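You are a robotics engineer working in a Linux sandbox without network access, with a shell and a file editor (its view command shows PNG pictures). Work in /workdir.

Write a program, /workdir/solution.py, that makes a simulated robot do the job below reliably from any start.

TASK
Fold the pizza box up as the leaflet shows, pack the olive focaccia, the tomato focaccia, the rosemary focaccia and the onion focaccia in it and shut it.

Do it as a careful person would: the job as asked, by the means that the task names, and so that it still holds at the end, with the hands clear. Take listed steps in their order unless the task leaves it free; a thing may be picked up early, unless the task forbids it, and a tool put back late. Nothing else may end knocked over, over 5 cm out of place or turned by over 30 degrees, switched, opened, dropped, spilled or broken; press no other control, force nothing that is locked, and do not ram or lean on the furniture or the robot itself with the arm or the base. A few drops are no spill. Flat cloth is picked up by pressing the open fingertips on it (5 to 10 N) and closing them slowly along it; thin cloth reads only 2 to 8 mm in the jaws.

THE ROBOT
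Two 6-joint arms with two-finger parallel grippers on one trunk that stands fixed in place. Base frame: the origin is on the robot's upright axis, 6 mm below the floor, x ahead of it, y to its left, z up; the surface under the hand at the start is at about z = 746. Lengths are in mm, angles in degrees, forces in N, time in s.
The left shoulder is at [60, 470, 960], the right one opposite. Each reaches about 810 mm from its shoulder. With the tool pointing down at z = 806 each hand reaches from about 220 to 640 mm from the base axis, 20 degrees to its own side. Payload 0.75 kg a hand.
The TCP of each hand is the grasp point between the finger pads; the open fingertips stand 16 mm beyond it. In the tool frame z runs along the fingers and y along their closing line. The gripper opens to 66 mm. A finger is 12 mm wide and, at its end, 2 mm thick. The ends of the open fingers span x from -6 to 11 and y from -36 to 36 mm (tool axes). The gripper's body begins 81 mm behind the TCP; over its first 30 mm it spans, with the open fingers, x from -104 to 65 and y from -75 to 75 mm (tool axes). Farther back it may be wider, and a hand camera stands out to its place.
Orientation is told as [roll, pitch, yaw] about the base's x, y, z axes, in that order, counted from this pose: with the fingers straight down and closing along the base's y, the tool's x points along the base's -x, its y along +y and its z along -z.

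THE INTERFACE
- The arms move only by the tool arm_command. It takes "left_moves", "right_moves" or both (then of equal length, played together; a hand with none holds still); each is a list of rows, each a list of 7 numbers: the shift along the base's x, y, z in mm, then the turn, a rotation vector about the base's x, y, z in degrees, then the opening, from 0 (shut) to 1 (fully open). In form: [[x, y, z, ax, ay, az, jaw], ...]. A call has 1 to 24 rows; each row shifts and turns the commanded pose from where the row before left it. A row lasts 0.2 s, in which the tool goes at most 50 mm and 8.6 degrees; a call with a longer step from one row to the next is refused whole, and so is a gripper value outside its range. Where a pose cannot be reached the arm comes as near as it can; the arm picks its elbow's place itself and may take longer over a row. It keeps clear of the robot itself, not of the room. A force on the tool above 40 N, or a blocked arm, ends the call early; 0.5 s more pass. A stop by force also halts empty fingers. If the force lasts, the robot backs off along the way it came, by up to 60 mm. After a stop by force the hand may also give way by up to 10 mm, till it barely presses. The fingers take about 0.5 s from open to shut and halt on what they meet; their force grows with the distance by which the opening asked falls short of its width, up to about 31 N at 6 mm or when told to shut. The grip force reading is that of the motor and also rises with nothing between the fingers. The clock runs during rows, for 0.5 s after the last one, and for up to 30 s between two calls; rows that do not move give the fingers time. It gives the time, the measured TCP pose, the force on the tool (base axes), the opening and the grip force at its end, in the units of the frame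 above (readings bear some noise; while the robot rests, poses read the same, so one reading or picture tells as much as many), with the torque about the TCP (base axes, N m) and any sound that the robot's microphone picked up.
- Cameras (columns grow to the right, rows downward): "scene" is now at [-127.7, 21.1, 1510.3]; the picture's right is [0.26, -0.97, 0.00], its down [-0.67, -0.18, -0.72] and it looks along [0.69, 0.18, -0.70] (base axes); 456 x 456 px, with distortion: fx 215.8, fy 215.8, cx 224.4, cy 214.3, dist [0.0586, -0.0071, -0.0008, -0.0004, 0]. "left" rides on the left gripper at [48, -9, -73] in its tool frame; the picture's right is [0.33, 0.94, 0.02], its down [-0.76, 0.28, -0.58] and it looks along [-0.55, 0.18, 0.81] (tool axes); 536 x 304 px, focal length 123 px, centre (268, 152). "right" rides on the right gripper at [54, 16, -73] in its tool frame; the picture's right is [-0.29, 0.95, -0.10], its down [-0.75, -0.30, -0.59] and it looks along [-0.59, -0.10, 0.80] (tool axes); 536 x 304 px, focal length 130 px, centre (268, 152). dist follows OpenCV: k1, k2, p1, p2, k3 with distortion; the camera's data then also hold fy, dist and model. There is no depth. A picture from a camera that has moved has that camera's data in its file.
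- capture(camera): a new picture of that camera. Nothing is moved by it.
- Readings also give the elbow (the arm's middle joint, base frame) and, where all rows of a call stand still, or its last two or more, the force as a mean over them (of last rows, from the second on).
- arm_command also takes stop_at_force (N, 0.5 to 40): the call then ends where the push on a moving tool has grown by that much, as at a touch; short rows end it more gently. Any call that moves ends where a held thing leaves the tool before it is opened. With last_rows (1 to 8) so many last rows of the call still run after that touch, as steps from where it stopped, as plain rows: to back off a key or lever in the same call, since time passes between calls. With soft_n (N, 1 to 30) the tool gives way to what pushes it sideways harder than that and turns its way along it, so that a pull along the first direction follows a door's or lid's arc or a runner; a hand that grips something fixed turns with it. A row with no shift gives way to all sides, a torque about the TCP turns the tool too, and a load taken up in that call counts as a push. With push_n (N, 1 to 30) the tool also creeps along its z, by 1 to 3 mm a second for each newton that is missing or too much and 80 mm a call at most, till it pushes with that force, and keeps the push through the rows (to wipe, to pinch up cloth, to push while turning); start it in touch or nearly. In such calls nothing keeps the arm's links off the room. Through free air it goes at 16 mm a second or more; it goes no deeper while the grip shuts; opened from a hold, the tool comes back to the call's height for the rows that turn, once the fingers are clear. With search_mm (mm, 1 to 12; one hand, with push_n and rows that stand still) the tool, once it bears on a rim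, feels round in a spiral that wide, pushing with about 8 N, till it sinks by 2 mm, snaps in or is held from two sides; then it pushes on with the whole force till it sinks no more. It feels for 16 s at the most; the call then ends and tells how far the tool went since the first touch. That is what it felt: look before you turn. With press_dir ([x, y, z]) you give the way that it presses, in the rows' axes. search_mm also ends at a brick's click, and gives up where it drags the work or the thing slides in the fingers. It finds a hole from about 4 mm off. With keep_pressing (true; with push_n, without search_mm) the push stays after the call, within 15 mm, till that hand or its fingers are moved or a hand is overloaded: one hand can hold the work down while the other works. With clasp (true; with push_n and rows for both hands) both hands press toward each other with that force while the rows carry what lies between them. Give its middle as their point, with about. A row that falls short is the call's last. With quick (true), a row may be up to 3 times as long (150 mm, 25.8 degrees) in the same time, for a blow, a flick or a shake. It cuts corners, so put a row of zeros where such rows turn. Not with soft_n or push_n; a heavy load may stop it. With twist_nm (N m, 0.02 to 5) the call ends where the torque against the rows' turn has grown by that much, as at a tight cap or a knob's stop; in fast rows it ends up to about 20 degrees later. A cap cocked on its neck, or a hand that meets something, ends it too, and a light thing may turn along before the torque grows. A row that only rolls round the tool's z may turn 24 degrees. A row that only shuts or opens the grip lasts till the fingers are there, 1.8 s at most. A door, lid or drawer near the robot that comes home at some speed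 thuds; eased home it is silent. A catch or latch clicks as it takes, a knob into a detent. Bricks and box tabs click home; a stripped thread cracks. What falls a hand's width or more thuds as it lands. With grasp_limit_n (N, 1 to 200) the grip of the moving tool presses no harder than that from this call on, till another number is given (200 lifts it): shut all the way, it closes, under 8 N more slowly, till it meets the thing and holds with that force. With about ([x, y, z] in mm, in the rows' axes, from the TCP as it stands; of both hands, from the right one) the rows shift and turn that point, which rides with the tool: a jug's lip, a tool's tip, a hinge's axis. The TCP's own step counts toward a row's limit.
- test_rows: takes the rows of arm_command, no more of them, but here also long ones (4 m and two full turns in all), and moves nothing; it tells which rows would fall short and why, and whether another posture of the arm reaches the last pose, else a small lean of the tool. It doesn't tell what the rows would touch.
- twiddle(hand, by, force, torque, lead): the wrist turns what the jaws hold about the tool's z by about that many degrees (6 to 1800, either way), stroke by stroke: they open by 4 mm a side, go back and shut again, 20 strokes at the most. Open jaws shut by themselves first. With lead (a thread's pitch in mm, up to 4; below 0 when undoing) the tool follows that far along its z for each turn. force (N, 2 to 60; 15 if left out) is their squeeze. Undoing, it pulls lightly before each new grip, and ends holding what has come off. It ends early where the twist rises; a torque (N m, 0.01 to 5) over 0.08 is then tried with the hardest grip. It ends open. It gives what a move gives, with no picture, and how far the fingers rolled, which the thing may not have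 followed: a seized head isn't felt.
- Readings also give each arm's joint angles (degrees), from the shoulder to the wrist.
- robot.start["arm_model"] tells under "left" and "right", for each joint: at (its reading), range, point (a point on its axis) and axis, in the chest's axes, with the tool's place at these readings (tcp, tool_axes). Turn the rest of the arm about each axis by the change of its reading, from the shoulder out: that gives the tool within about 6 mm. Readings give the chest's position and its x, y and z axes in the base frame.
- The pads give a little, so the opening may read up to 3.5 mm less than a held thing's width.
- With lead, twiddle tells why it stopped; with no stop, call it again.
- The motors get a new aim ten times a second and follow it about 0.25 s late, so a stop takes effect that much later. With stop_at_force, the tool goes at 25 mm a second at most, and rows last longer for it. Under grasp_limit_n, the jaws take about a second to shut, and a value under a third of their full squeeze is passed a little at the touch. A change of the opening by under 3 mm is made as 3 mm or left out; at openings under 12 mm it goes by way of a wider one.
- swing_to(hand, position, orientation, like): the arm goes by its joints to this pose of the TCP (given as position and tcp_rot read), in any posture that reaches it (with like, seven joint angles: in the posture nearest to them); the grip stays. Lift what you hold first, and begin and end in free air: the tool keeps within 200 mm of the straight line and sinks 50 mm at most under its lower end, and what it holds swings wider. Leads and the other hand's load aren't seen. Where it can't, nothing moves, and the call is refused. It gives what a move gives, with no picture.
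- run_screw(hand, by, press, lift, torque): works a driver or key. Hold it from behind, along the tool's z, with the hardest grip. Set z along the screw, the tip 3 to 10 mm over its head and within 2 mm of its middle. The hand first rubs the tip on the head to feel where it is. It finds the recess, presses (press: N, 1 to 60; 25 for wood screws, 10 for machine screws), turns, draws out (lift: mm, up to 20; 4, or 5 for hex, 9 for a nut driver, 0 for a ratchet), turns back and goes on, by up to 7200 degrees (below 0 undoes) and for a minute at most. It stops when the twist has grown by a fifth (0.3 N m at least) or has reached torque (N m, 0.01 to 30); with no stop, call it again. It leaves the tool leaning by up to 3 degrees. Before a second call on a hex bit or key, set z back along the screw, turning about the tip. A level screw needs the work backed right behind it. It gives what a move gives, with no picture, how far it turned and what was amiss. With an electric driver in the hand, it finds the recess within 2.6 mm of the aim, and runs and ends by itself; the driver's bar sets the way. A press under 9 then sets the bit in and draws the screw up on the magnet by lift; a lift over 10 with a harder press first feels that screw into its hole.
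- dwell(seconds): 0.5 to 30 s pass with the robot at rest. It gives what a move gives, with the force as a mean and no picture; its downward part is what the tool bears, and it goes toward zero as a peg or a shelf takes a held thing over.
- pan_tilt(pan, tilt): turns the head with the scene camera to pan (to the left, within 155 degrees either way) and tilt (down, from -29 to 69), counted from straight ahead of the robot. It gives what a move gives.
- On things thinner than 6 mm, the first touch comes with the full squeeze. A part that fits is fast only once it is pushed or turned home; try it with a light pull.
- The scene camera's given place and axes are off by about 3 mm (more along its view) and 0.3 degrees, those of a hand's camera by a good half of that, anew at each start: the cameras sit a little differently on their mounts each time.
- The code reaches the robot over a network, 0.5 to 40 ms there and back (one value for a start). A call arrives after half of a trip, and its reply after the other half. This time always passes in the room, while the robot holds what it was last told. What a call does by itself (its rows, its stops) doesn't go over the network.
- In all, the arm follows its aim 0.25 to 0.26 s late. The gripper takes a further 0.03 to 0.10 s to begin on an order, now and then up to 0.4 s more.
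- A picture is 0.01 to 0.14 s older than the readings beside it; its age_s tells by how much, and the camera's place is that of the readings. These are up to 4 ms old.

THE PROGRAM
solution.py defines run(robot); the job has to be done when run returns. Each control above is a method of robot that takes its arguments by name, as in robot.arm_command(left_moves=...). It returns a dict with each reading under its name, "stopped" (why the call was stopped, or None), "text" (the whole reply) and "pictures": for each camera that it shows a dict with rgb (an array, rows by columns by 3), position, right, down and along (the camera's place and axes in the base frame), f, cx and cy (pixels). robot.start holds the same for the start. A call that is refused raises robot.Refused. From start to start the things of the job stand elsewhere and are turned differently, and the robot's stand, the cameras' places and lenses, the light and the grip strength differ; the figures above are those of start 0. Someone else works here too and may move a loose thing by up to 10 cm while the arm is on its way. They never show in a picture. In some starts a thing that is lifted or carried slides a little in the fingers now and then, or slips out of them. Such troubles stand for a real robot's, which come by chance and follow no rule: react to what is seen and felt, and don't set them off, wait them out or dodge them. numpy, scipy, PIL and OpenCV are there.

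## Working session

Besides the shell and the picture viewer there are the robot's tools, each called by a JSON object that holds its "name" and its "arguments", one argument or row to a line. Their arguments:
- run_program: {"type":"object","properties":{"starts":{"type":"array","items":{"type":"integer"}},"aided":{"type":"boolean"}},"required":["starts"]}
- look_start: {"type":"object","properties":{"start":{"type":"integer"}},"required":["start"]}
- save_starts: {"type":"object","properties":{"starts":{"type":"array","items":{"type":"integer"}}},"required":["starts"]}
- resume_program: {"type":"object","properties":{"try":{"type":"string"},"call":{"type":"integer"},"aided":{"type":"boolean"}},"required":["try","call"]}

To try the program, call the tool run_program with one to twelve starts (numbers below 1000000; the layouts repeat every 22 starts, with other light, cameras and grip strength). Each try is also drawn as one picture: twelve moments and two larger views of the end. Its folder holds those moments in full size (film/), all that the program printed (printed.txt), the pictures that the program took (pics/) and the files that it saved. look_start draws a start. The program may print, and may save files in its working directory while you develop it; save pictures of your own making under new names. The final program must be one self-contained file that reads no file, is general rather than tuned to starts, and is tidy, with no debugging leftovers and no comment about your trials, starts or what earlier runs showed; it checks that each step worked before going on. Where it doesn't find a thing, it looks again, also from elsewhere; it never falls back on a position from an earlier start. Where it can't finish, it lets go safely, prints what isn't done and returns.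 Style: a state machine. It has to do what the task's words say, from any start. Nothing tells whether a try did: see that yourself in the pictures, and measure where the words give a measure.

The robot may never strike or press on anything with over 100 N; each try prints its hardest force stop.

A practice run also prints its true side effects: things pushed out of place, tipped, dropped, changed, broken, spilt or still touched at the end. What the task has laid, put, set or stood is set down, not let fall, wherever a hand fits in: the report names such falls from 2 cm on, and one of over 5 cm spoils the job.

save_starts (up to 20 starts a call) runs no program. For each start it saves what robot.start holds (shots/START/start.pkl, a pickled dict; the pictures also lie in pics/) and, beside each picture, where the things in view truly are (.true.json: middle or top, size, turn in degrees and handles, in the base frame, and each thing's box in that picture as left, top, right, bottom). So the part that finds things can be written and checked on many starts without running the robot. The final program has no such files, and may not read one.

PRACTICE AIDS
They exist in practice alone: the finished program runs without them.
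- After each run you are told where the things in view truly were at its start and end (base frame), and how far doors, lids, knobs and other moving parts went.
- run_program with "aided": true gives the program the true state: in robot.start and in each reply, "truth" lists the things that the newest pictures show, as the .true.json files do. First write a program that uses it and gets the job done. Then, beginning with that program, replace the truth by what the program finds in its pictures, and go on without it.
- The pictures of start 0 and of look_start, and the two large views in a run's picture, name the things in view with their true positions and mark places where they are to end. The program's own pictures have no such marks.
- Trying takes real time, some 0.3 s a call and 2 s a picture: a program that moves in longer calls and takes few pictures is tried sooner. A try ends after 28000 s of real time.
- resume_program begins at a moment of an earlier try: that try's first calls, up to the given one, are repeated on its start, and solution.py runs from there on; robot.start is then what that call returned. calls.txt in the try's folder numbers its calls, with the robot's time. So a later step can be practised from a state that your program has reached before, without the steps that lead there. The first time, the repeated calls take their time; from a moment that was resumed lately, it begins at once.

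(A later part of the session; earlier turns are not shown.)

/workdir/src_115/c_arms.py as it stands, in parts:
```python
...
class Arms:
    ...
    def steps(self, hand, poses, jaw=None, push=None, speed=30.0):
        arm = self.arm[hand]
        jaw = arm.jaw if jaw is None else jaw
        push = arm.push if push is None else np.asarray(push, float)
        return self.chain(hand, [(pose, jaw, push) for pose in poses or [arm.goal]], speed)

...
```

View /workdir/pics/m.png

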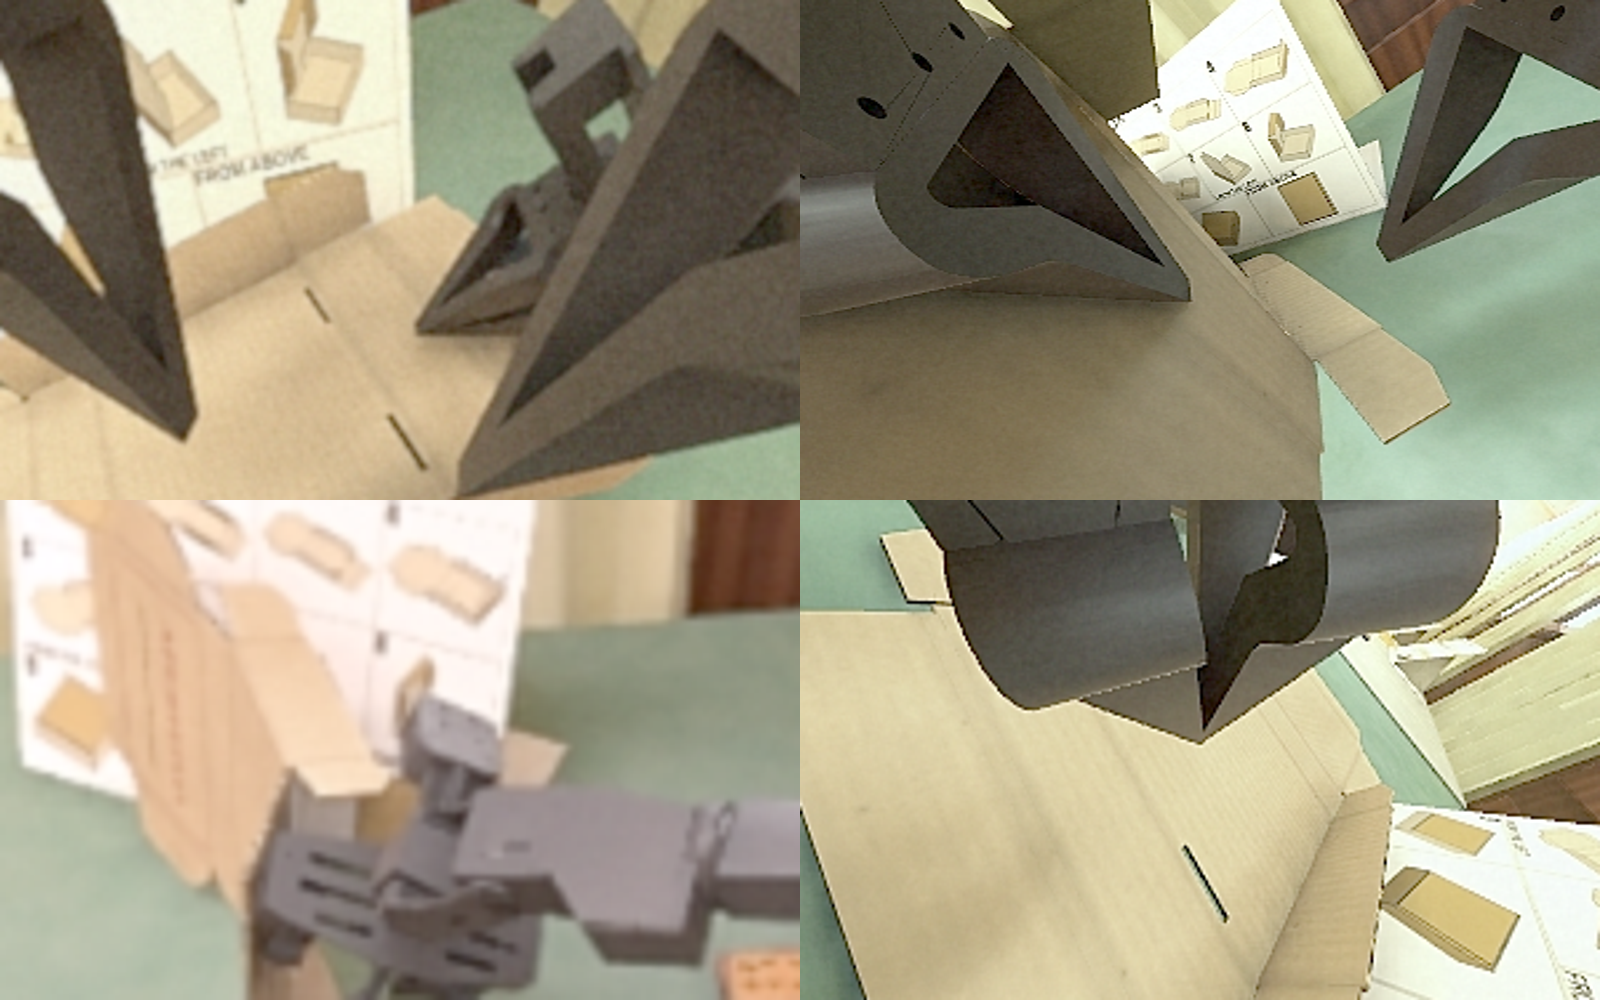

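```bash
cd /workdir && cat src/c_arms.py src/m_job.py
```

```text
# ---------------------------------------------------------------- moving the arms

JOINT_FRICTION = np.array([0.34, 0.72, 0.52, 0.15, 0.15, 0.3])
JOINT_STIFFNESS = np.array([1.25, 4.8, 3.7, 1.2, 2.0, 0.4])


def sag(q):
    """How far each soft joint must be led to bear the arm's weight."""
    level = sind(q[1] + q[2])
    return np.array([0, -0.9 * sind(q[1] + 11) - 0.6 * level, -0.55 * level, 0, 0, 0])


class Arm:
    """What is known of one arm: readings, their errors and the pose last commanded."""

    def __init__(self, hand, reply):
        self.hand = hand
        self.zero, self.sense, self.bias = np.zeros((3, 6))
        self.jaw = 1.0
        self.push = np.zeros(3)
        self.read(reply)
        self.command = self.goal = self.reading
        self.aim = self.ordered = self.q_before = self.q

    def read(self, reply):
        h = self.hand
        R = Rotation.from_euler("xyz", reply[h + "_tcp_rot"], degrees=True).as_matrix() @ DOWN
        self.reading = frame(R, reply[h + "_position"])
        self.q = np.delete(reply[h + "_joint angles"], 2)
        exact = joints_for(h, self.reading)
        if np.abs(exact - self.q).max() < 2:
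            self.q = exact
        self.force = np.array(reply.get(h + "_mean force", reply[h + "_force"]), float)
        self.width = reply[h + "_grip_width"]

    @property
    def pose(self):
        """Best estimate of where the tool truly is."""
        return forward(self.hand, self.q + self.zero)

    def tip(self, point=TIP):
        return apply(self.pose, point)

    def lag(self):
        return apply(self.goal, TIP) - self.tip()

    def balls(self):
        """Balls that cover the whole arm."""
        balls = hull(self.hand, self.pose, self.width / OPENING)
        return np.vstack([balls, np.linspace(balls[-6] + [0, 0, 0, 14], [*shoulder(self.hand), 50], 7)])

    def levers(self, q):
        """How the fingertips move with each joint, in metres a radian."""
        here = apply(forward(self.hand, q), TIP)
        return np.array([apply(forward(self.hand, q + d), TIP) - here for d in 0.0573 * np.eye(6)])

    def strain(self, q):
        """How far each soft joint must be led to bear the arm and exert self.push."""
        return sag(q) + (self.levers(q) @ self.push / JOINT_STIFFNESS if self.push.any() else 0.0)

    def stiffness(self):
        """Newtons at the fingertips for each millimetre that they are held off their command."""
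        levers = self.levers(self.q)
        return np.linalg.inv(17.45 * levers.T @ (levers / JOINT_STIFFNESS[:, None]))

    def row_to(self, goal, jaw, push):
        """The row that takes the tool to a true pose, leading each joint by its friction."""
        q, self.push = joints_for(self.hand, goal) - self.zero, push
        self.sense = np.clip(self.sense + (q - self.aim) / 0.12, -1, 1)
        self.ordered = q + self.bias + JOINT_FRICTION * self.sense + self.strain(q)
        command = forward(self.hand, self.ordered)
        shift = command[:3, 3] - self.command[:3, 3]
        spin = turn_vector(command[:3, :3] @ self.command[:3, :3].T)
        share = min(1.0, 49 / (np.linalg.norm(shift) + 1e-9), 8.5 / (np.linalg.norm(spin) + 1e-9))
        self.command = frame(turn(share * spin) @ self.command[:3, :3], self.command[:3, 3] + share * shift)
        self.aim, self.goal, self.jaw = q, goal, jaw
        return [float(v) for v in (*(share * shift), *(share * spin), np.clip(jaw, 0, 1))]

    def learn(self):
        """In free air, splits each joint's lag behind its command into friction and sag."""
        lag = self.ordered - self.q - self.strain(self.q)
        sliding = self.sense * (self.q - self.q_before) > 0.12
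        held = np.clip(self.bias, lag - JOINT_FRICTION, lag + JOINT_FRICTION)
        self.bias += 0.6 * (np.where(sliding, lag - JOINT_FRICTION * np.sign(self.sense), held) - self.bias)
        self.sense = np.clip((lag - self.bias) / JOINT_FRICTION, -1, 1)
        self.aim = self.q.copy()


class Arms:
    """Moves both arms along paths of true poses."""

    def __init__(self, robot):
        self.robot = robot
        self.arm = {h: Arm(h, robot.start) for h in SIDE}
        self.heard_click = False

    def __getitem__(self, hand):
        return self.arm[hand]

    def balls(self):
        return np.vstack([arm.balls() for arm in self.arm.values()])

    def take(self, reply):
        for arm in self.arm.values():
            arm.read(reply)
        self.heard_click |= "click" in str(reply.get("heard"))
        return reply

    def chain(self, hand, marks, speed=30.0):
        """Cuts a path through marks of (pose, jaw, push) into rows; speed is in mm a row."""
        arm = self.arm[hand]
        rows = [(arm.goal, arm.jaw, arm.push)]
        for pose, jaw, push in marks:
            last, last_jaw, last_push = rows[-1]
            far = apart(pose, last) / speed
            spin = np.linalg.norm(turn_vector(pose[:3, :3] @ last[:3, :3].T)) / min(6.5, 1.5 + speed / 2)
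            n = int(np.ceil(max(1, far, spin, 3 * abs(jaw - last_jaw), np.linalg.norm(push - last_push) / 3)))
            rows += [(blend(last, pose, s, TIP), last_jaw + s * (jaw - last_jaw), last_push + s * (push - last_push))
                     for s in np.arange(1, n + 1) / n]
        return rows[1:]

    def steps(self, hand, poses, jaw=None, push=None, speed=30.0):
        arm = self.arm[hand]
        jaw = arm.jaw if jaw is None else jaw
        push = arm.push if push is None else np.asarray(push, float)
        return self.chain(hand, [(pose, jaw, push) for pose in poses or [arm.goal]], speed)

    def play(self, plans, **options):
        """Plays the steps of one or both hands together; goes on where a call ends early for a harmless reason."""
        count = max(len(p) for p in plans.values())
        plans = {h: p + p[-1:] * (count - len(p)) for h, p in plans.items()}
        for h, plan in plans.items():
            self.arm[h].q_before = self.arm[h].q
            if joint_margin(h, np.array([step[0] for step in plan])).min() < -15:
                raise Trouble(f"a path of the {h} hand is out of reach")
        done = 0
        while done < count:
            rows = {h + "_moves": [self.arm[h].row_to(*s) for s in p[done:done + 24]] for h, p in plans.items()}
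            reply = self.take(self.robot.arm_command(**rows, **options))
            short = [int(re.search(r"\d+", str(remark))[0]) for key, remark in reply.items() if "out of reach" in key]
            if reply["stopped"]:
                plans = {h: plans.get(h, [(arm.goal, arm.jaw, arm.push)] * count) for h, arm in self.arm.items()}
                self.anchor(*SIDE)
                slip = re.search(r"row (\d+) \((\w+) hand.*left the tool", reply["stopped"])
                if not slip or self.arm[slip[2]].width < EMPTY:
                    raise Trouble(reply["stopped"])
                done = min(done + int(slip[1]), count - 1)
            elif short:
                self.anchor(*plans)
                done += min(short)
                if any(apart(self.arm[h].pose, plan[done - 1][0]) > 25 for h, plan in plans.items()):
                    raise Trouble("a hand fell short of its goal")
            else:
                done += 24

    def move(self, hand, *poses, jaw=None, push=None, speed=30.0, **options):
        self.play({hand: self.steps(hand, poses, jaw, push, speed)}, **options)

    def follow(self, hand, legs, speed=5.0, most=10.0, after=None):
        """Follows legs of (pose, jaw, expected load), pushing harder where the tool falls behind; calls after for each."""
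        arm, extra = self.arm[hand], np.zeros(3)
        for leg in legs:
            self.play({hand: self.chain(hand, [(pose, jaw, load + extra) for pose, jaw, load in leg], speed)})
            extra += 0.6 * arm.stiffness() @ arm.lag()
            extra *= min(1.0, most / (np.linalg.norm(extra) + 1e-9))
            note(extra, hand, peek=1)
            if after:
                after()

    def bear(self, hand, force, idle):
        """With the fingertips stuck on something, trims the push until the reading matches."""
        arm = self.arm[hand]
        for _ in range(2):
            missing = force + arm.force - idle
            if np.linalg.norm(missing) < 3.5:
                break
            self.move(hand, push=arm.push + 0.8 * missing)

    def settle(self, hand, within=1.5, tries=2):
        """In free air, corrects the command until the tool rests at its goal."""
        arm = self.arm[hand]
        for _ in range(tries):
            if np.linalg.norm(arm.lag()) < within:
                break
            arm.learn()
            self.move(hand, arm.goal)

    def reach(self, hand, *poses, within=1.5, **how):
        """Moves through free air and settles at the last pose."""
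        plan = self.steps(hand, poses, **how)
        before = plan[-2][0] if len(plan) > 1 else self.arm[hand].goal
        end, *rest = plan[-1]
        self.play({hand: plan[:-1] + [(blend(before, end, s), *rest) for s in (0.6, 0.88, 1.0)]})
        self.settle(hand, within)

    def anchor(self, *hands):
        """Tells hands outright to stay where they are, so that the poses from which rows count are known."""
        for hand in hands:
            arm = self.arm[hand]
            arm.push, arm.ordered = ZERO, arm.q + sag(arm.q)
            arm.command = forward(hand, arm.ordered)
            angles = Rotation.from_matrix(arm.command[:3, :3] @ DOWN).as_euler("xyz", degrees=True)
            with contextlib.suppress(self.robot.Refused):
                self.take(self.robot.swing_to(hand=hand, position=arm.command[:3, 3].tolist(), orientation=angles.tolist(),
                                              like=np.insert(arm.ordered, 2, 0).tolist()))
            arm.goal = arm.pose

    def pinch(self, hand, force=200):
        self.move(hand, jaw=0, grasp_limit_n=force)
        if self.arm[hand].width < EMPTY:
            raise Trouble(f"the {hand} hand missed the card")

    def nudge(self, hand, offset, **how):
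        self.move(hand, frame(p=offset) @ self.arm[hand].goal, **how)

    def wait(self, seconds):
        self.take(self.robot.dwell(seconds=seconds))




# ---------------------------------------------------------------- the state machine

State = enum.Enum("State", "SURVEY PLACE WORK CHECK RECOVER GIVE_UP DONE END")
TRIES = 6


class Job(Folder):
    """For each step of the leaflet: places the box, works on it and checks the result before going on."""

    def __init__(self, robot):
        super().__init__(robot)
        self.planner, self.reason = None, ""
        self.number = self.shifts = 0

    def on_survey(self):
        self.survey()
        self.planner = Planner(self.room)
        self.look()
        return State.PLACE

    def on_place(self):
        note('mark')
        target = self.planner.better_place(self.number, self.box.pose)
        if target is None or self.shifts >= 2:
            return State.WORK
        self.shifts += 1
        (self.slide if self.number else self.drag)(target)
        self.look()
        note(f'PUT {target[:2,3]}{atan2d(target[1,0],target[0,0]):.0f}')
        return State.PLACE

    def on_work(self):
        step, self.shifts = STEPS[self.number], 0
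        getattr(self, step.skill)(step.part)
        return State.CHECK

    def on_check(self):
        step = STEPS[self.number]
        self.box = self.box.folded(step.result)
        self.look(dict.fromkeys(step.least, 0), trust=12)
        note('did')
        for name, least in step.least.items():
            if self.box.angle[name] < least:
                raise Trouble(f"the {name} is folded by only {self.box.angle[name]:.0f} degrees")
        self.number += 1
        return State.PLACE if self.number < len(STEPS) else State.DONE

    def on_recover(self):
        print(f"Starting over with {STEPS[self.number].name} because {self.reason}.")
        self.withdraw()
        if not self.planner:
            return State.SURVEY
        self.box = self.glance(SIDE, STEPS[self.number].result)
        self.look(STEPS[self.number].result)
        return State.PLACE

    def on_give_up(self):
        with contextlib.suppress(Trouble, self.robot.Refused):
            self.withdraw()
        print(f"Stopped because {self.reason}. Not done: {', '.join(step.name for step in STEPS[self.number:])}.")
        return State.END

    def on_done(self):
        print("The box is folded, holds the four focaccias and is shut.")
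        return State.END

    def run(self, state=State.SURVEY):
        tries = collections.Counter()
        while state != State.END:
            try:
                state = getattr(self, "on_" + state.name.lower())()
            except (Trouble, self.robot.Refused) as trouble:
                self.reason, progress = str(trouble), (self.number, len(self.filled))
                tries[progress] += 1
                note('TROUBLE ' + self.reason[:90])
                state = State.RECOVER if tries[progress] < TRIES else State.GIVE_UP


def run(robot):
    Job(robot).run()
```

```bash
cd /workdir && cat > solution.py <<'EOF'
def run(robot):
    s = robot.start
    print({k: v for k, v in s.items() if k.startswith(("left_", "right_", "t")) and k not in ("text", "truth")})
    for c in ("left", "right", "scene"):
        r = robot.capture(camera=c)
    print([t for t in r.get("truth", []) if "box" in str(t)[:60]])
EOF
```

```text
(no output)
```

{"name": "resume_program", "arguments": {
  "try": "115_start147",
  "call": 250,
  "aided": true
}}

```text
start 147: the program ran to its end; ended at 495 s after 3 calls; force stops 0; side effects: focaccia box front is still touched; picture: runs/116_start147/film.png
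truly, at the start (base frame, mm): pizza box middle [296.0, 197.0, 745.0], turned -7.0 degrees; olive focaccia middle [396.0, -267.0, 766.0], turned 127.0 degrees; pizza box inside top [296.0, 198.0, 746.0], turned -7.0 degrees; tomato focaccia middle [295.0, -203.0, 766.0], turned -88.0 degrees; rosemary focaccia middle [412.0, -183.0, 766.0], turned 86.0 degrees; onion focaccia middle [305.0, -288.0, 766.0], turned -2.0 degrees; serving board middle [349.0, -233.0, 749.0], turned 92.0 degrees; pizza box front wall middle [283.0, 91.0, 745.0], turned to -0.0 degrees (shut 90.0, open 0.0); pizza box right front ear middle [407.0, 75.0, 745.0], turned to -0.0 degrees (shut 90.0, open 0.0); pizza box wall top middle [280.0, 64.0, 745.0], turned to -0.0 degrees (shut 90.0, open 0.0); pizza box inner wall middle [276.0, 38.0, 745.0], turned to -0.0 degrees (shut 90.0, open 0.0); pizza box right side middle [420.0, 181.0, 745.0], turned to 0.0 degrees (shut 90.0, open 0.0); pizza box left front ear middle [158.0, 105.0, 745.0], turned to -0.0 degrees (shut 90.0, open 0.0); pizza box left side middle [171.0, 212.0, 745.0], turned to 0.0 degrees (shut 90.0, open 0.0); pizza box right back ear middle [433.0, 286.0, 745.0], turned to 0.0 degrees (shut 90.0, open 0.0); pizza box back wall middle [308.0, 302.0, 745.0], turned to -0.0 degrees (shut 90.0, open 0.0)
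truly, at the end (base frame, mm): pizza box middle [410.0, 234.0, 788.0], turned -6.0 degrees; olive focaccia middle [396.0, -267.0, 766.0], turned 127.0 degrees; pizza box inside top [411.0, 236.0, 789.0], turned -6.0 degrees; tomato focaccia middle [295.0, -203.0, 766.0], turned -88.0 degrees; rosemary focaccia middle [412.0, -183.0, 766.0], turned 86.0 degrees; onion focaccia middle [305.0, -288.0, 766.0], turned -2.0 degrees; pizza box wall top middle [399.0, 103.0, 811.0], turned to 0.4 degrees (shut 90.0, open 0.0); pizza box front wall middle [401.0, 130.0, 806.0], turned to 1.2 degrees (shut 90.0, open 0.0); pizza box inner wall middle [397.0, 77.0, 816.0], turned to -0.0 degrees (shut 90.0, open 0.0); pizza box left side middle [311.0, 248.0, 821.0], turned to 87.2 degrees (shut 90.0, open 0.0); pizza box left front ear middle [295.0, 144.0, 839.0], turned to -13.8 degrees (shut 90.0, open 0.0); pizza box right front ear middle [507.0, 121.0, 819.0], turned to -0.3 degrees (shut 90.0, open 0.0); pizza box right side middle [517.0, 227.0, 802.0], turned to 82.4 degrees (shut 90.0, open 0.0); pizza box left back ear middle [314.0, 351.0, 804.0], turned to -14.1 degrees (shut 90.0, open 0.0); pizza box back wall middle [420.0, 338.0, 772.0], turned to 2.3 degrees (shut 90.0, open 0.0); pizza box right back ear middle [526.0, 330.0, 784.0], turned to -0.6 degrees (shut 90.0, open 0.0)
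truly, parts that move: pizza box front wall turns from 90 (shut) to 0 (open) degrees: -0 at the start, -0.1 to 2 on the way, 1.2 at the end; pizza box right front ear turns from 90 (shut) to 0 (open) degrees: -0 at the start, -13.3 to -0 on the way, -0.3 at the end; pizza box wall top turns from 90 (shut) to 0 (open) degrees: -0 at the start, -0 to 0.4 on the way, 0.4 at the end; pizza box inner wall turns from 90 (shut) to 0 (open) degrees: -0 at the start, -0 to -0 on the way, -0 at the end; pizza box right side turns from 90 (shut) to 0 (open) degrees: 0 at the start, 0 to 142.5 on the way, 82.4 at the end; pizza box left front ear turns from 90 (shut) to 0 (open) degrees: -0 at the start, -31.4 to 0.1 on the way, -13.8 at the end; pizza box left side turns from 90 (shut) to 0 (open) degrees: 0 at the start, 0 to 149.4 on the way, 87.2 at the end; pizza box right back ear turns from 90 (shut) to 0 (open) degrees: 0 at the start, -13.5 to 0 on the way, -0.6 at the end
an force': [2.54, 4.33, -2.32], 'right_torque': [-0.03, 0.0, 0.04], 'right_grip_width': 0.0, 'right_grip_force': 24.2, 'right_joint angles': [59.9, 50.3, 0.0, 68.4, 1.0, 16.5, -88.6], 'right_elbow': [195.0, -236.9, 1106.0]}
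[{'name': 'pizza box', 'centre': [410.0, 234.0, 788.0], 'size': [203.0, 163.0, 3.0], 'yaw': -6.0, 'tilt': 11, 'foot_top_z': [764.0, 812.0]}, {'name': 'pizza box inside', 'top': [411.0, 236.0, 789.0], 'size': [176.0, 126.0], 'yaw': -6.0}, {'name': 'pizza box wall top', 'centre': [399.0, 103.0, 811.0], 'moves': 'turns', 'axis': [-0.99, 0.1, 0.09], 'pivot': [399.0, 106.0, 810.0], 'now': 0.4, 'shut_open': [90.0, 0.0]}, {'name': 'pizza box front wall', 'centre': [401.0, 130.0, 806.0], 'moves': 'turns', 'axis': [-0.99, 0.1, 0.09], 'pivot': [403.0, 153.0, 801.0], 'now': 1.2, 'shut_open': [90.0, 0.0]}, {'name': 'pizza box inner wall', 'centre': [397.0, 77.0, 816.0], 'handles': [[395.0, 61.0, 819.0]], 'moves': 'turns', 'axis': [-0.99, 0.1, 0.09], 'pivot': [399.0, 100.0, 811.0], 'now': -0.0, 'shut_open': [90.0, 0.0]}, {'name': 'pizza box left side', 'centre': [311.0, 248.0, 821.0], 'moves': 'turns', 'axis': [0.09, 0.98, -0.16], 'pivot': [310.0, 244.0, 798.0], 'now': 87.2, 'shut_open': [90.0, 0.0]}, {'name': 'pizza box left front ear', 'centre': [295.0, 144.0, 839.0], 'handles': [[287.0, 121.0, 833.0]], 'moves': 'turns', 'axis': [0.06, 0.16, 0.99], 'pivot': [305.0, 171.0, 835.0], 'now': -13.8, 'shut_open': [90.0, 0.0]}, {'name': 'pizza box right front ear', 'centre': [507.0, 121.0, 819.0], 'handles': [[505.0, 98.0, 818.0]], 'moves': 'turns', 'axis': [-0.24, -0.14, -0.96], 'pivot': [510.0, 150.0, 815.0], 'now': -0.3, 'shut_open': [90.0, 0.0]}, {'name': 'pizza box right side', 'centre': [517.0, 227.0, 802.0], 'moves': 'turns', 'axis': [-0.09, -0.98, 0.16], 'pivot': [511.0, 223.0, 778.0], 'now': 82.4, 'shut_open': [90.0, 0.0]}, {'name': 'pizza box left back ear', 'centre': [314.0, 351.0, 804.0], 'handles': [[310.0, 370.0, 792.0]], 'moves': 'turns', 'axis': [-0.06, -0.16, -0.99], 'pivot':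 [318.0, 325.0, 809.0], 'now': -14.1, 'shut_open': [90.0, 0.0]}, {'name': 'pizza box back wall', 'centre': [420.0, 338.0, 772.0], 'moves': 'turns', 'axis': [0.99, -0.1, -0.09], 'pivot': [417.0, 314.0, 775.0], 'now': 2.3, 'shut_open': [90.0, 0.0]}, {'name': 'pizza box right back ear', 'centre': [526.0, 330.0, 784.0], 'handles': [[527.0, 349.0, 777.0]], 'moves': 'turns', 'axis': [0.24, 0.14, 0.96], 'pivot': [523.0, 304.0, 789.0], 'now': -0.6, 'shut_open': [90.0, 0.0]}]
```

```bash
cd /workdir && cat mk.sh mkq.sh res.py src/x_dev.py; head -c 1200 runs/116_start147/printed.txt; cat src/b_kin.py | head -80
```

```text
#!/bin/bash
cd /workdir; cat src/[a-x]_*.py - > solution.py; python3 -m py_compile solution.py
#!/bin/bash
./mk.sh <<'E'

def trial():
    global TRIES
    TRIES=4;QUIET[0]=1;steps()
E
"""res.py RUN N: appends the saved state at call N of a run to solution.py"""
import logs,sys,pickle,base64
m=pickle.load(open(logs.rundir(sys.argv[1])+'/log.pkl','rb'))['marks'];n=int(sys.argv[2])
if n not in m: sys.exit(f'marks: {list(m)}')
open('/workdir/solution.py','a').write(f'\nRESUME=({n},{base64.b85encode(m[n])!r})\n')
def wrap(a, period=360.0):
    return (a + period / 2) % period - period / 2
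_furnish=Room.furnish
def _f(self,pieces):
    self.pieces=pieces;_furnish(self,pieces)
Room.furnish=_f
import pickle
np.set_printoptions(precision=0,suppress=True,linewidth=200)
SH={'front wall':'front','wall top':'top','inner wall':'inner','left front ear':'near front ear','right front ear':'far front ear','left side':'near side','right side':'far side','back wall':'back','left back ear':'near back ear','right back ear':'far back ear','lid':'lid','left lid wing':'near wing','right lid wing':'far wing','lid flap':'flap'}
def short(k): return ''.join(w[0] for w in k.split()) if ' ' in k else k
PIV={'front':(0,-81.5),'near side':(-101.5,0),'far side':(101.5,0),'back':(0,81.5)}
class Spy:
    def __init__(s,r):
        s.r=r;s.start=r.start;s.Refused=r.Refused;s.last=r.start;s.truth=[];s.log=[];s.n=0;s.things={};s.angles={};s.pose=None;s.tr(r.start);s.said={}
    def tr(s,o):
        if 'truth' not in o: return
        s.truth=o['truth'];s.angles.update({SH[t['name'][10:]]:t['now'] for t in s.truth if 'now' in t})
        T={t['name']:t for t in s.truth};s.things.update(T)
        if 'pizza box' not in T: return
        b=T['pizza box'];A=[(0,0)];B=[b['centre'][:2]];s.tilt=b['tilt']
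        for n,t in T.items():
            k=SH.get(n[10:])
            if k in PIV: A.append(PIV[k]);B.append(t['pivot'][:2])
        A=np.array(A);B=np.array(B);a=A-A.mean(0);c=B-B.mean(0)
        s.yaw=y=atan2d((a[:,0]*c[:,1]-a[:,1]*c[:,0]).sum(),(a*c).sum()) if len(A)>2 else b['yaw']
        s.pose=frame(rz(y),[*(B.mean(0)-rz(y)[:2,:2]@A.mean(0)),b['centre'][2]-.3])
        if 'pizza box lid' in T and 'pizza box back wall' not in T:
            p=apply(inverse(s.pose),T['pizza box lid']['pivot']);s.angles['back']=atan2d(p[2],p[1]-81.5)
            p=apply(inverse(s.pose),T['pizza box lid']['centre']);l=s.angles['lid'];s.angles['back']=atan2d(p[2],p[1]-81.5)-atan2d(76.4*sind(l),48.2+76.4*cosd(l))
    def __getattr__(s,n):
        def f(**kw):
            o=getattr(s.r,n)(**kw);s.n+=1
            if 'left_position' in o: s.last=o
            s.tr(o)
            for k,v in o.items():
                if not any(w in k for w in('left_','right_','chest','head','allow','truth','pictures','text','taken','so far')) and k not in('t','stopped'): say(f'   !! {s.n} {k} {v}')
            s.log.append((n,kw,{k:v for k,v in o.items() if k!='text'},s.last,s.pose,dict(s.angles)));return o
        return f
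    def state(s):
        ch={k:v for k,v in s.angles.items() if abs(v-s.said.get(k,0))>=1};s.said.update(ch)
        return (f"{s.pose[:2,3]}y{s.yaw:.0f}"+(f" tilt{s.tilt:.0f} " if s.tilt>.5 else ' ') if s.pose is not None else '')+' '.join(f'{short(k)}={v:.0f}' for k,v in sorted(ch.items()))
LOUD=[0];QUIET=[0];PEEK=[0];AID=[0];DETAIL=[];LOOKS=[];SHOTS={};OFF=[np.eye(4)]
def say(t,loud=0):
    t=' '.join(t.replace('. ',' ').replace('.]',']').split()).replace('[ ','[');DETAIL.append(t)
    if loud or LOUD[0]: print(t)
def food(): return {n[:2]:(OFF[0]@frame(rz(t['yaw']),t['centre']),t) for n,t in S.things.items() if n.endswith('focaccia') and 'goal' not in n}
def note(tag,h=None,peek=0,**k):
    t=''
    if peek and PEEK[0]: S.capture(camera=OTHER[h]);S.capture(camera='scene') if PEEK[0]>1 else 0
    if tag is not None and not isinstance(tag,str): tag=str(tag)
    if tag=='shot': k['shot'].n=S.n;SHOTS[S.n]=dict(pose=k['shot'].pose,robot=J.arms.balls(),food=food(),level=J.box.pose[2,3]);return
    if tag=='calibrated':
        x=k['x'];B=J.box.pose@frame(rz(x[3]),x[:3])
        if S.pose is not None: OFF[0]=B@inverse(S.pose);t=f'off{B[:3,3]-S.pose[:3,3]}'
        say(f"#{S.n} CAL {t} L{x[10:16]} R{x[22:28]} {np.percentile(np.abs(np.concatenate(k['misses'])),70):.2f}",1);return
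    if tag=='mark':
        A.wait(.5);mark()
        if J.number>=LAST[0]: raise Halt
        return
    if tag=='did': S.said.update(dict.fromkeys(STEPS[J.number].result,999));tag=f'DID {J.number} {STEPS[J.number].skill}'
    if tag in('look','glance'):
        true=Box(OFF[0]@S.pose,S.angles) if S.pose is not None else None
        LOOKS.append(dict(n=[s.n for s in k['shots']],expect=(J.box.pose,J.box.angle),true=true and (true.pose,true.angle),tilt=getattr(S,'tilt',0),busy=set(J.busy),step=J.number,tag=tag,doubtful=k['doubtful'],trust=k['trust'],est=(k['box'].pose,k['box'].angle)))
        B=k['box'];t=f"#{S.n} {tag} m{k['match']:.2f} "
        if true:
            E=inverse(true.pose)@B.pose;t+=f"e{E[:2,3]}{atan2d(E[1,0],E[0,0]):.1f} "+' '.join(f'{short(n)}={B.angle[n]:.0f}/{true.angle[n]:.0f}' for n in PANELS if abs(B.angle[n]-true.angle[n])>6 and true.angle[n]>-5)
            if AID[0]: true.pose[2,3]=J.box.pose[2,3];B.pose,B.angle=true.pose,true.angle
        else: t+=f"{B.pose[:2,3]}{B.yaw():.0f} "+' '.join(f'{short(n)}={B.angle[n]:.0f}' for n in [*k['doubtful'],*B.springy()])
        say(t)
        return
    if tag=='piece':
        P=k.pop('piece');N,(F,_)=min(food().items() or [('?',(P,0))],key=lambda f:apart(f[1][0],P));D=inverse(F)@P;t=f'{N} err{D[:3,3]} {wrap(atan2d(D[1,0],D[0,0]),180):.0f}'
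    if tag=='foot':
        P=k.pop('foot');N,(F,tr)=min(food().items() or [('?',(P,{}))],key=lambda f:apart(f[1][0],P));t=f"{N} err{(inverse(P)@F)[:3,3]} yaw{atan2d(P[1,0],P[0,0]):.0f}"
    if k.pop('food',0):
        for n,(F,tr) in food().items():
            D=inverse(J.box.pose)@F
            if abs(D[1,3])<120: t+=f" {n}{D[:3,3]}{wrap(atan2d(D[1,0],D[0,0])-90,180):.0f}"+(f"t{tr['tilt']}" if tr['tilt'] else '')
    if h:
        a=J.arms[h];B=inverse(J.box.pose);t+=f'{h[0]}{apply(B,a.tip())} off{apply(B,a.tip())-apply(B@a.goal,TIP)} F{B[:3,:3]@a.force} w{a.width:.0f}'
    t+=''.join(f' {a}={np.round(b,1)}' for a,b in k.items())
    say(f'#{S.n} {tag} {t} {S.state()}',tag[:2].isupper() and tag not in('GRASP','SET') and (not QUIET[0] or tag[:3]=='TRO'))
MARKS={}
def mark():
    MARKS[S.n]=pickle.dumps(dict(arms={h:A[h].__dict__ for h in SIDE},box=(J.box.pose,J.box.angle),off=OFF[0],angles=S.angles,things=S.things,pose=S.pose,
        job={k:v for k,v in J.__dict__.items() if k not in('robot','arms','box','room','planner')},room={k:v for k,v in J.room.__dict__.items() if k not in('distance',)}))
RESUME=None
def run(robot):
    global S,A,J
    import zlib,base64
    S=Spy(robot);J=Job(S);A=J.arms
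    if RESUME:
        m=pickle.loads(zlib.decompress(base64.b85decode(RESUME[1])));S.n=RESUME[0];S.log=[None]*S.n
        for h in SIDE: A[h].__dict__.update(m['arms'][h])
        J.box=Box(*m['box']);OFF[0]=m['off'];S.angles=m['angles'];S.said=dict(S.angles);S.things=m['things'];S.pose=m['pose'];J.__dict__.update(m['job'])
        J.room=Room.__new__(Room);J.room.__dict__.update(m['room']);J.room.furnish(J.room.pieces)
    try: trial()
    except Trouble as e: S.capture(camera='scene');note('TROUBLE '+str(e)[:90])
    finally:
        if QUIET[0]: print([l for l in DETAIL if ' DID ' in l or ' CAL ' in l][-1:])
        for l in S.log:
            for p in (l[2].get('pictures',{}) if l else {}).values(): p['rgb']=cv2.imencode('.png',p['rgb'])[1]
        pickle.dump(dict(log=S.log,looks=LOOKS,shots=SHOTS,marks={n:zlib.compress(m) for n,m in MARKS.items()}),open('log.pkl','wb'));open('detail.txt','w').write('\n'.join(DETAIL)+'\n')
class Halt(Exception): pass
LAST=[99]
def steps(last=99):
    LAST[0]=last
    if J.room: J.planner=Planner(J.room)
    try: J.run(State.PLACE if J.room else State.SURVEY)
    except Halt: pass
{'t': 495.3, 'left_position': [329.2, 223.3, 919.5], 'left_tcp_rot': [-1.9, 7.5, -42.6], 'left_force': [-2.6, 2.1, -1.9], 'left_mean force': [-2.75, 1.95, -0.64], 'left_torque': [0.02, -0.05, 0.06], 'left_grip_width': 65.9, 'left_grip_force': 0.1, 'left_joint angles': [41.6, 11.6, 0.0, 103.0, 1.8, 73.1, -1.6], 'left_elbow': [149.0, 391.0, 1241.9], 'right_position': [396.2, 112.7, 820.2], 'right_tcp_rot': [-44.8, -1.9, 148.4], 'right_force': [2.5, 4.3, -1.9], 'right_mean force': [2.54, 4.33, -2.32], 'right_torque': [-0.03, 0.0, 0.04], 'right_grip_width': 0.0, 'right_grip_force': 24.2, 'right_joint angles': [59.9, 50.3, 0.0, 68.4, 1.0, 16.5, -88.6], 'right_elbow':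 [195.0, -236.9, 1106.0]}
[{'name': 'pizza box', 'centre': [410.0, 234.0, 788.0], 'size': [203.0, 163.0, 3.0], 'yaw': -6.0, 'tilt': 11, 'foot_top_z': [764.0, 812.0]}, {'name': 'pizza box inside', 'top': [411.0, 236.0, 789.0], 'size': [176.0, 126.0], 'yaw': -6.0}, {'name': 'pizza box wall top', 'centre': [399.0, 103.0, 811.0], 'moves': 'turns', 'axis': [-0.99, 0.1, 0.09], 'pivot': [399.0, 106.0, 810.0], 'now': 0.4, 'shut_open': [90.0, 0.0]}, {'name': 'pizza box front wall', 'centre': [401.0, 130.0, 806.0], 'moves': 'turns', '

# ---------------------------------------------------------------- arm kinematics (for one pose or an array of them)

SIDE = {"left": 1, "right": -1}
OTHER = {"left": "right", "right": "left"}
DOWN = np.diag([-1.0, 1.0, -1.0])
FLANGE = np.array([[0, 0, 1.0], [0, 1, 0], [-1, 0, 0]])
UPPER_ARM, FOREARM, HAND = np.array([59.55, 0, 300.0]), 300.0, 199.8
JOINT_RANGE = np.array([[-175, 175], [-104, 70], [2, 178], [-175, 175], [3, 126], [-175, 175]])
BODY_FRONT, BODY_TOP = 178.0, 852.0
OPENING, EMPTY = 66.0, 0.6
TIP, CAMERA = np.array([0.5, 0, 17.0]), np.array([50.0, 0, -73])
FINGERS = np.array([(a * (5.5 + 0.37 * d), b * (2 + 0.36 * d), -d) for d in range(0, 61, 2) for a in (1, -1) for b in (1, -1)])


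def shoulder(hand):
    return np.array([60.0, 470.0 * SIDE[hand], 959.9])


def wrist(hand, T):
    """The wrist as seen from the shoulder."""
    return T[..., :3, 3] - HAND * T[..., :3, 2] - shoulder(hand)


def forward(hand, q):
    """TCP pose at the six joint angles q."""
    s, q = -SIDE[hand], np.moveaxis(q, -1, 0)
    upper = rz(s * q[0]) @ ry(q[1])
    fore = upper @ ry(q[2] - 90)
    tool = fore @ rx(s * q[3]) @ ry(q[4]) @ rx(s * q[5])
    return frame(tool @ FLANGE, shoulder(hand) + upper @ UPPER_ARM + FOREARM * fore[..., 0] + HAND * tool[..., 0])


def joints_for(hand, T):
    """Elbow-up joint angles for a TCP pose."""
    s, w = -SIDE[hand], wrist(hand, T)
    a, b, d = np.linalg.norm(UPPER_ARM), FOREARM, np.linalg.norm(w, axis=-1)
    crank, azimuth = atan2d(UPPER_ARM[0], UPPER_ARM[2]), atan2d(w[..., 1], w[..., 0])
    lift = acosd(w[..., 2] / d) - crank - acosd((a * a + d * d - b * b) / (2 * a * d))
    bend = 180 + crank - acosd((a * a + b * b - d * d) / (2 * a * b))
    M = ry(90 - lift - bend) @ rz(-azimuth) @ T[..., :3, :3] @ FLANGE.T
    return np.stack([s * azimuth, lift, bend, s * atan2d(M[..., 1, 0], -M[..., 2, 0]),
                     acosd(M[..., 0, 0]), s * atan2d(M[..., 0, 1], M[..., 0, 2])], -1)


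def joint_margin(hand, T):
    """Degrees left to the nearest joint end, or millimetres to full stretch; negative out of reach."""
    q = joints_for(hand, T)
    return np.minimum(np.minimum(q - JOINT_RANGE[:, 0], JOINT_RANGE[:, 1] - q).min(-1),
                      602 - np.linalg.norm(wrist(hand, T), axis=-1))


def attitude(yaw, lean=0.0, toward=0.0):
    """Tool turned by yaw about the upright, its tips then swung by lean toward an azimuth."""
    return rz(toward) @ ry(-lean) @ rz(yaw - toward) @ DOWN


def tip_at(place, R, point=TIP):
    """TCP pose that puts a tool point at a place."""
    return frame(R, np.asarray(place, float) - R @ point)


def pad(side, jaw=1.0):
    """Tool point at the end of one finger's pad."""
    return TIP + [0, side * jaw * OPENING / 2, 0]


def raised(T, height):
    return frame(p=height * EZ) @ T


def drawn_back(T, distance):
    return T @ frame(p=-distance * EZ)


def hull(hand, T, jaw=1.0):
    """Balls (x, y, z, radius) that cover the hand and the forearm."""
    w = jaw * OPENING / 2
    finger = [(0, 2, 12, 6), (0, 4, 0, 10), (9, 7, -18, 11), (-9, 7, -18, 11), (15, 11, -40, 14), (-15, 11, -40, 14), (0, 11, -60, 18)]
```

```bash
cd /workdir && sed -n 1,60p src/g_strokes.py; cat src/h_plan.py | head -75; ls -d runs/*/log.pkl | tail -30
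```

```text
# ---------------------------------------------------------------- where the hands go to work the card
# A stroke maps the progress of a fold to the tool's pose, its opening and the load that it has to exert.

CREASE_MOMENT = 1.72
SIDE_HEIGHT = 48.3
PRYING_SPOT = -45 * EY
GRIP_LEANS = (12, 18, 24, 6, 0)
ROLL_LEANS = ((12, 10), (12, 3), (24, 17), (24, 10), (24, 3), (12, -4))
SLOTS = ((36, 35), (-38, 35), (36, -34), (-38, -34))


def legs(stroke, stops):
    """Cuts a stroke at the stops into legs for Arms.follow."""
    return [[stroke(t) for t in ((a + b) / 2, b)] for a, b in zip(stops, stops[1:])]


def prying_tool(name):
    """The left tool's attitude with one pad facing the edge of a side, and that pad."""
    out = PANELS[name].out
    R = attitude(90, 8, atan2d(-out[1], -out[0]))
    return R, pad(np.sign(R[:, 1] @ out))


def prying_pose(box, name, place):
    return box.pose @ tip_at(place, *prying_tool(name))


def side_stroke(box, name, crease, angle):
    """A pad pushes a side over."""
    out = PANELS[name].out
    ray, across = out * cosd(angle) + EZ * sind(angle), EZ * cosd(angle) - out * sind(angle)
    if angle < 82:
        height = np.clip(SIDE_HEIGHT * sind(angle) - 14, 2, 34)
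        place = SIDE_HEIGHT * ray - (SIDE_HEIGHT * sind(angle) - height) * (EZ + 0.14 * out)
        load = 6 * across - np.clip((65 - angle) / 6, 0, 6) * ray
    else:
        place, load = 35 * ray, 7.5 * across
    return prying_pose(box, name, crease + place - CARD / 2 * across + 25 * EY), 1.0, box.way(load)


def ear_pose(box, name, R, angle, off=0.0):
    """The shut fingers, in attitude R, lie against the outer face of an ear."""
    panel, T = PANELS[name], box.folded({name: angle}).place(name)
    flank = FINGERS @ R.T
    flank = flank[flank[:, 2] < 24] @ T[:3, :3]
    radius = np.clip(42 - np.average(flank @ panel.out, weights=np.exp(flank @ (EZ - 0.2 * panel.out) / 2)), 30, 56)
    place = panel.crease + radius * panel.out - 4 * np.sign(panel.crease[0]) * EX - (CARD / 2 + flank[:, 2].max() + off) * EZ
    return tip_at(apply(T, place), R)


def side_grip(box, end, along, pitch, lean):
    """A standing side is between the fingers."""
    return box.pose @ tip_at([(102 + lean / 3) * end, along, 24], rx(pitch) @ attitude(90, lean, 90 + 90 * end))


def tipping_stroke(box, end, angle):
    """A grip on a side swings the base up about the front crease."""
    swing = about(rx(angle), PANELS["front"].crease)


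# ---------------------------------------------------------------- the leaflet's steps and where to do them

Step = collections.namedtuple("Step", "name skill part result least")


def both_ends(name, skill, kind, result, least):
    return [Step(name.format(part), skill, part, {part: result}, {part: least}) for part in (f"{end} {kind}" for end in ENDS)]


STEPS = [
    *both_ends("raising the {}", "fold_side", "side", 83, 67),
    *both_ends("folding in the {}", "fold_front_ear", "front ear", 86, 74)[::-1],
    Step("creasing the front wall", "crease_front", None, {"front": 35}, {"front": 26}),
    Step("bending up the inner wall", "hook_inner", None, {"front": 12, "top": 66}, {"top": 50}),
    Step("rolling the front wall over", "roll_inner", None,
         {"front": 90, "top": 85, "inner": 95, **{f"{end} {part}": 90 for end in ENDS for part in ("side", "front ear")}}, {}),
    *both_ends("folding in the {}", "fold_back_ear", "back ear", 95, 85),
    Step("raising the back wall", "raise_back", None, {"back": 40}, {"back": 30}),
    *both_ends("folding in the {}", "fold_wing", "wing", 99, 80),
    Step("folding in the flap", "fold_flap", None, {"flap": 69, "back": 33}, {"flap": 55}),
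    Step("packing the focaccias", "pack", None, {}, {}),
    Step("shutting the lid", "shut_lid", None, {"back": 88, "lid": 92, "flap": 87}, {"lid": 82}),
]
PLACES = np.array([frame(rz(yaw), [x, y, 0]) for x in range(290, 451, 10) for y in range(0, 281, 14) for yaw in range(-48, 25, 6)])
SHIFT_COST = 50.0


def pressing(hand, *spots):
    """Ways for shut fingers to press on points of the box."""
    ways = [attitude(-out * SIDE[hand], lean, -out * SIDE[hand]) for lean, out in ((5, 55), (22, 55), (35, 55), (44, 55), (35, 95), (44, 95))]
    return hand, 0.0, [[tip_at(spot, R) for spot in spots] for R in ways]


def reaches(box, step):
    """The reaches that a step needs, each as a hand, its opening and several ways to do it, given by their poses."""
    part = step.part
    holding = "right", 0.6, [[front_grip(box, lean)] for lean in GRIP_LEANS]
    if step.skill == "fold_side":
        crease, out = PANELS[part].crease + PRYING_SPOT, PANELS[part].out
        poses = [prying_pose(box, part, crease + 60 * out)] + [side_stroke(box, part, crease, a)[0] for a in (60, 152)]
        return [("left", 1.0, [poses]), pressing("right", -22 * out - 104 * EY)]
    if step.skill == "fold_front_ear":
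        end = np.sign(PANELS[part].crease[0])
        return [pressing("left", (85 * end, 25, 0)), pressing("right", (122 * end, -120, 20), (82 * end, -40, 20))]
    if step.skill == "crease_front":
        return [("left", 1.0, [[tipping_stroke(box, end, a)[0] for a in (0, 72)] for end in (1, -1)]), pressing("right", (0, -99, 0))]
    if step.skill == "hook_inner":
        return [("left", 0.0, [[pinning_pose(box, 14), drawn_back(pinning_pose(box, 45), 55)]]),
                ("right", 0.0, [[hooking_stroke(box, lean, *at)[0] for at in ((35, 32), (14, 136))] for lean in GRIP_LEANS])]
    if step.skill == "roll_inner":
        return [pressing("left", (0, 35, 0)),
                ("right", 1.0, [rolling_poses(box, leans) for leans in ROLL_LEANS])]
    if step.skill == "fold_back_ear":
        end = np.sign(PANELS[part].crease[0])
        return [holding, pressing("left", (122 * end, 120, 20), (85 * end, 40, 20))]
    if step.skill == "raise_back":
        return [holding, ("left", 1.0, [[frame(p=45 * EY) @ drawn_back(raising_pose(box, 8), 45), raising_pose(box, 103)]])]
    if step.skill == "fold_wing":
        poses = [drawn_back(twisting_pose(box, part, a), d) for a, d in ((0, 70), (0, 0), (124, 0), (72, 70))]
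        return [holding, ("left", 1.0, [poses + [drawn_back(flattening_pose(box, part, 30, 14), 90), flattening_pose(box, part, 41, 63)]])]
    if step.skill == "fold_flap":
        return [holding, ("left", 1.0, [[drawn_back(twisting_pose(box, "flap", a), d) for a, d in ((0, 70), (124, 0), (72, 70))]])]
    if step.skill == "pack":
        return [("right", 0.8, [[piece_grip(slot_pose(box, slot), pitch)] for pitch in slot_pitches(slot)]) for slot in SLOTS]
    return [("left", 1.0, [[closing_stroke(box, slope)[0] for slope in (28, 90, 180)]]),
            ("right", 1.0, [[fence_pose(box, -101.5, -43, 46, 52), fence_pose(box, -20, -108, 40), fence_pose(box, -20, -70, 62)]])]


def cramp(distance):
    return 1.5 * excess(20 - distance) + 4 * excess(10 - distance)


def awkwardness(room, hand, T, jaw=1.0):
runs/101_start113/log.pkl
runs/101_start114/log.pkl
runs/101_start118/log.pkl
runs/101_start227/log.pkl
runs/104_start110/log.pkl
runs/104_start113/log.pkl
runs/104_start121/log.pkl
runs/104_start122/log.pkl
runs/104_start123/log.pkl
runs/104_start124/log.pkl
runs/104_start125/log.pkl
runs/104_start126/log.pkl
runs/106_start135/log.pkl
runs/106_start221/log.pkl
runs/106_start224/log.pkl
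runs/106_start231/log.pkl
runs/106_start232/log.pkl
runs/106_start233/log.pkl
runs/107_start135/log.pkl
runs/107_start224/log.pkl
runs/107_start231/log.pkl
runs/107_start233/log.pkl
runs/107_start234/log.pkl
runs/108_start231/log.pkl
runs/109_start233/log.pkl
runs/110_start231/log.pkl
runs/111_start231/log.pkl
runs/112_start233/log.pkl
runs/113_start224/log.pkl
runs/114_start231/log.pkl
```

```bash
cd /workdir && ./mk.sh <<'E'

def trial():
    global TRIES
    TRIES=4;QUIET[0]=1;steps(2)
E
```

```text
(no output)
```

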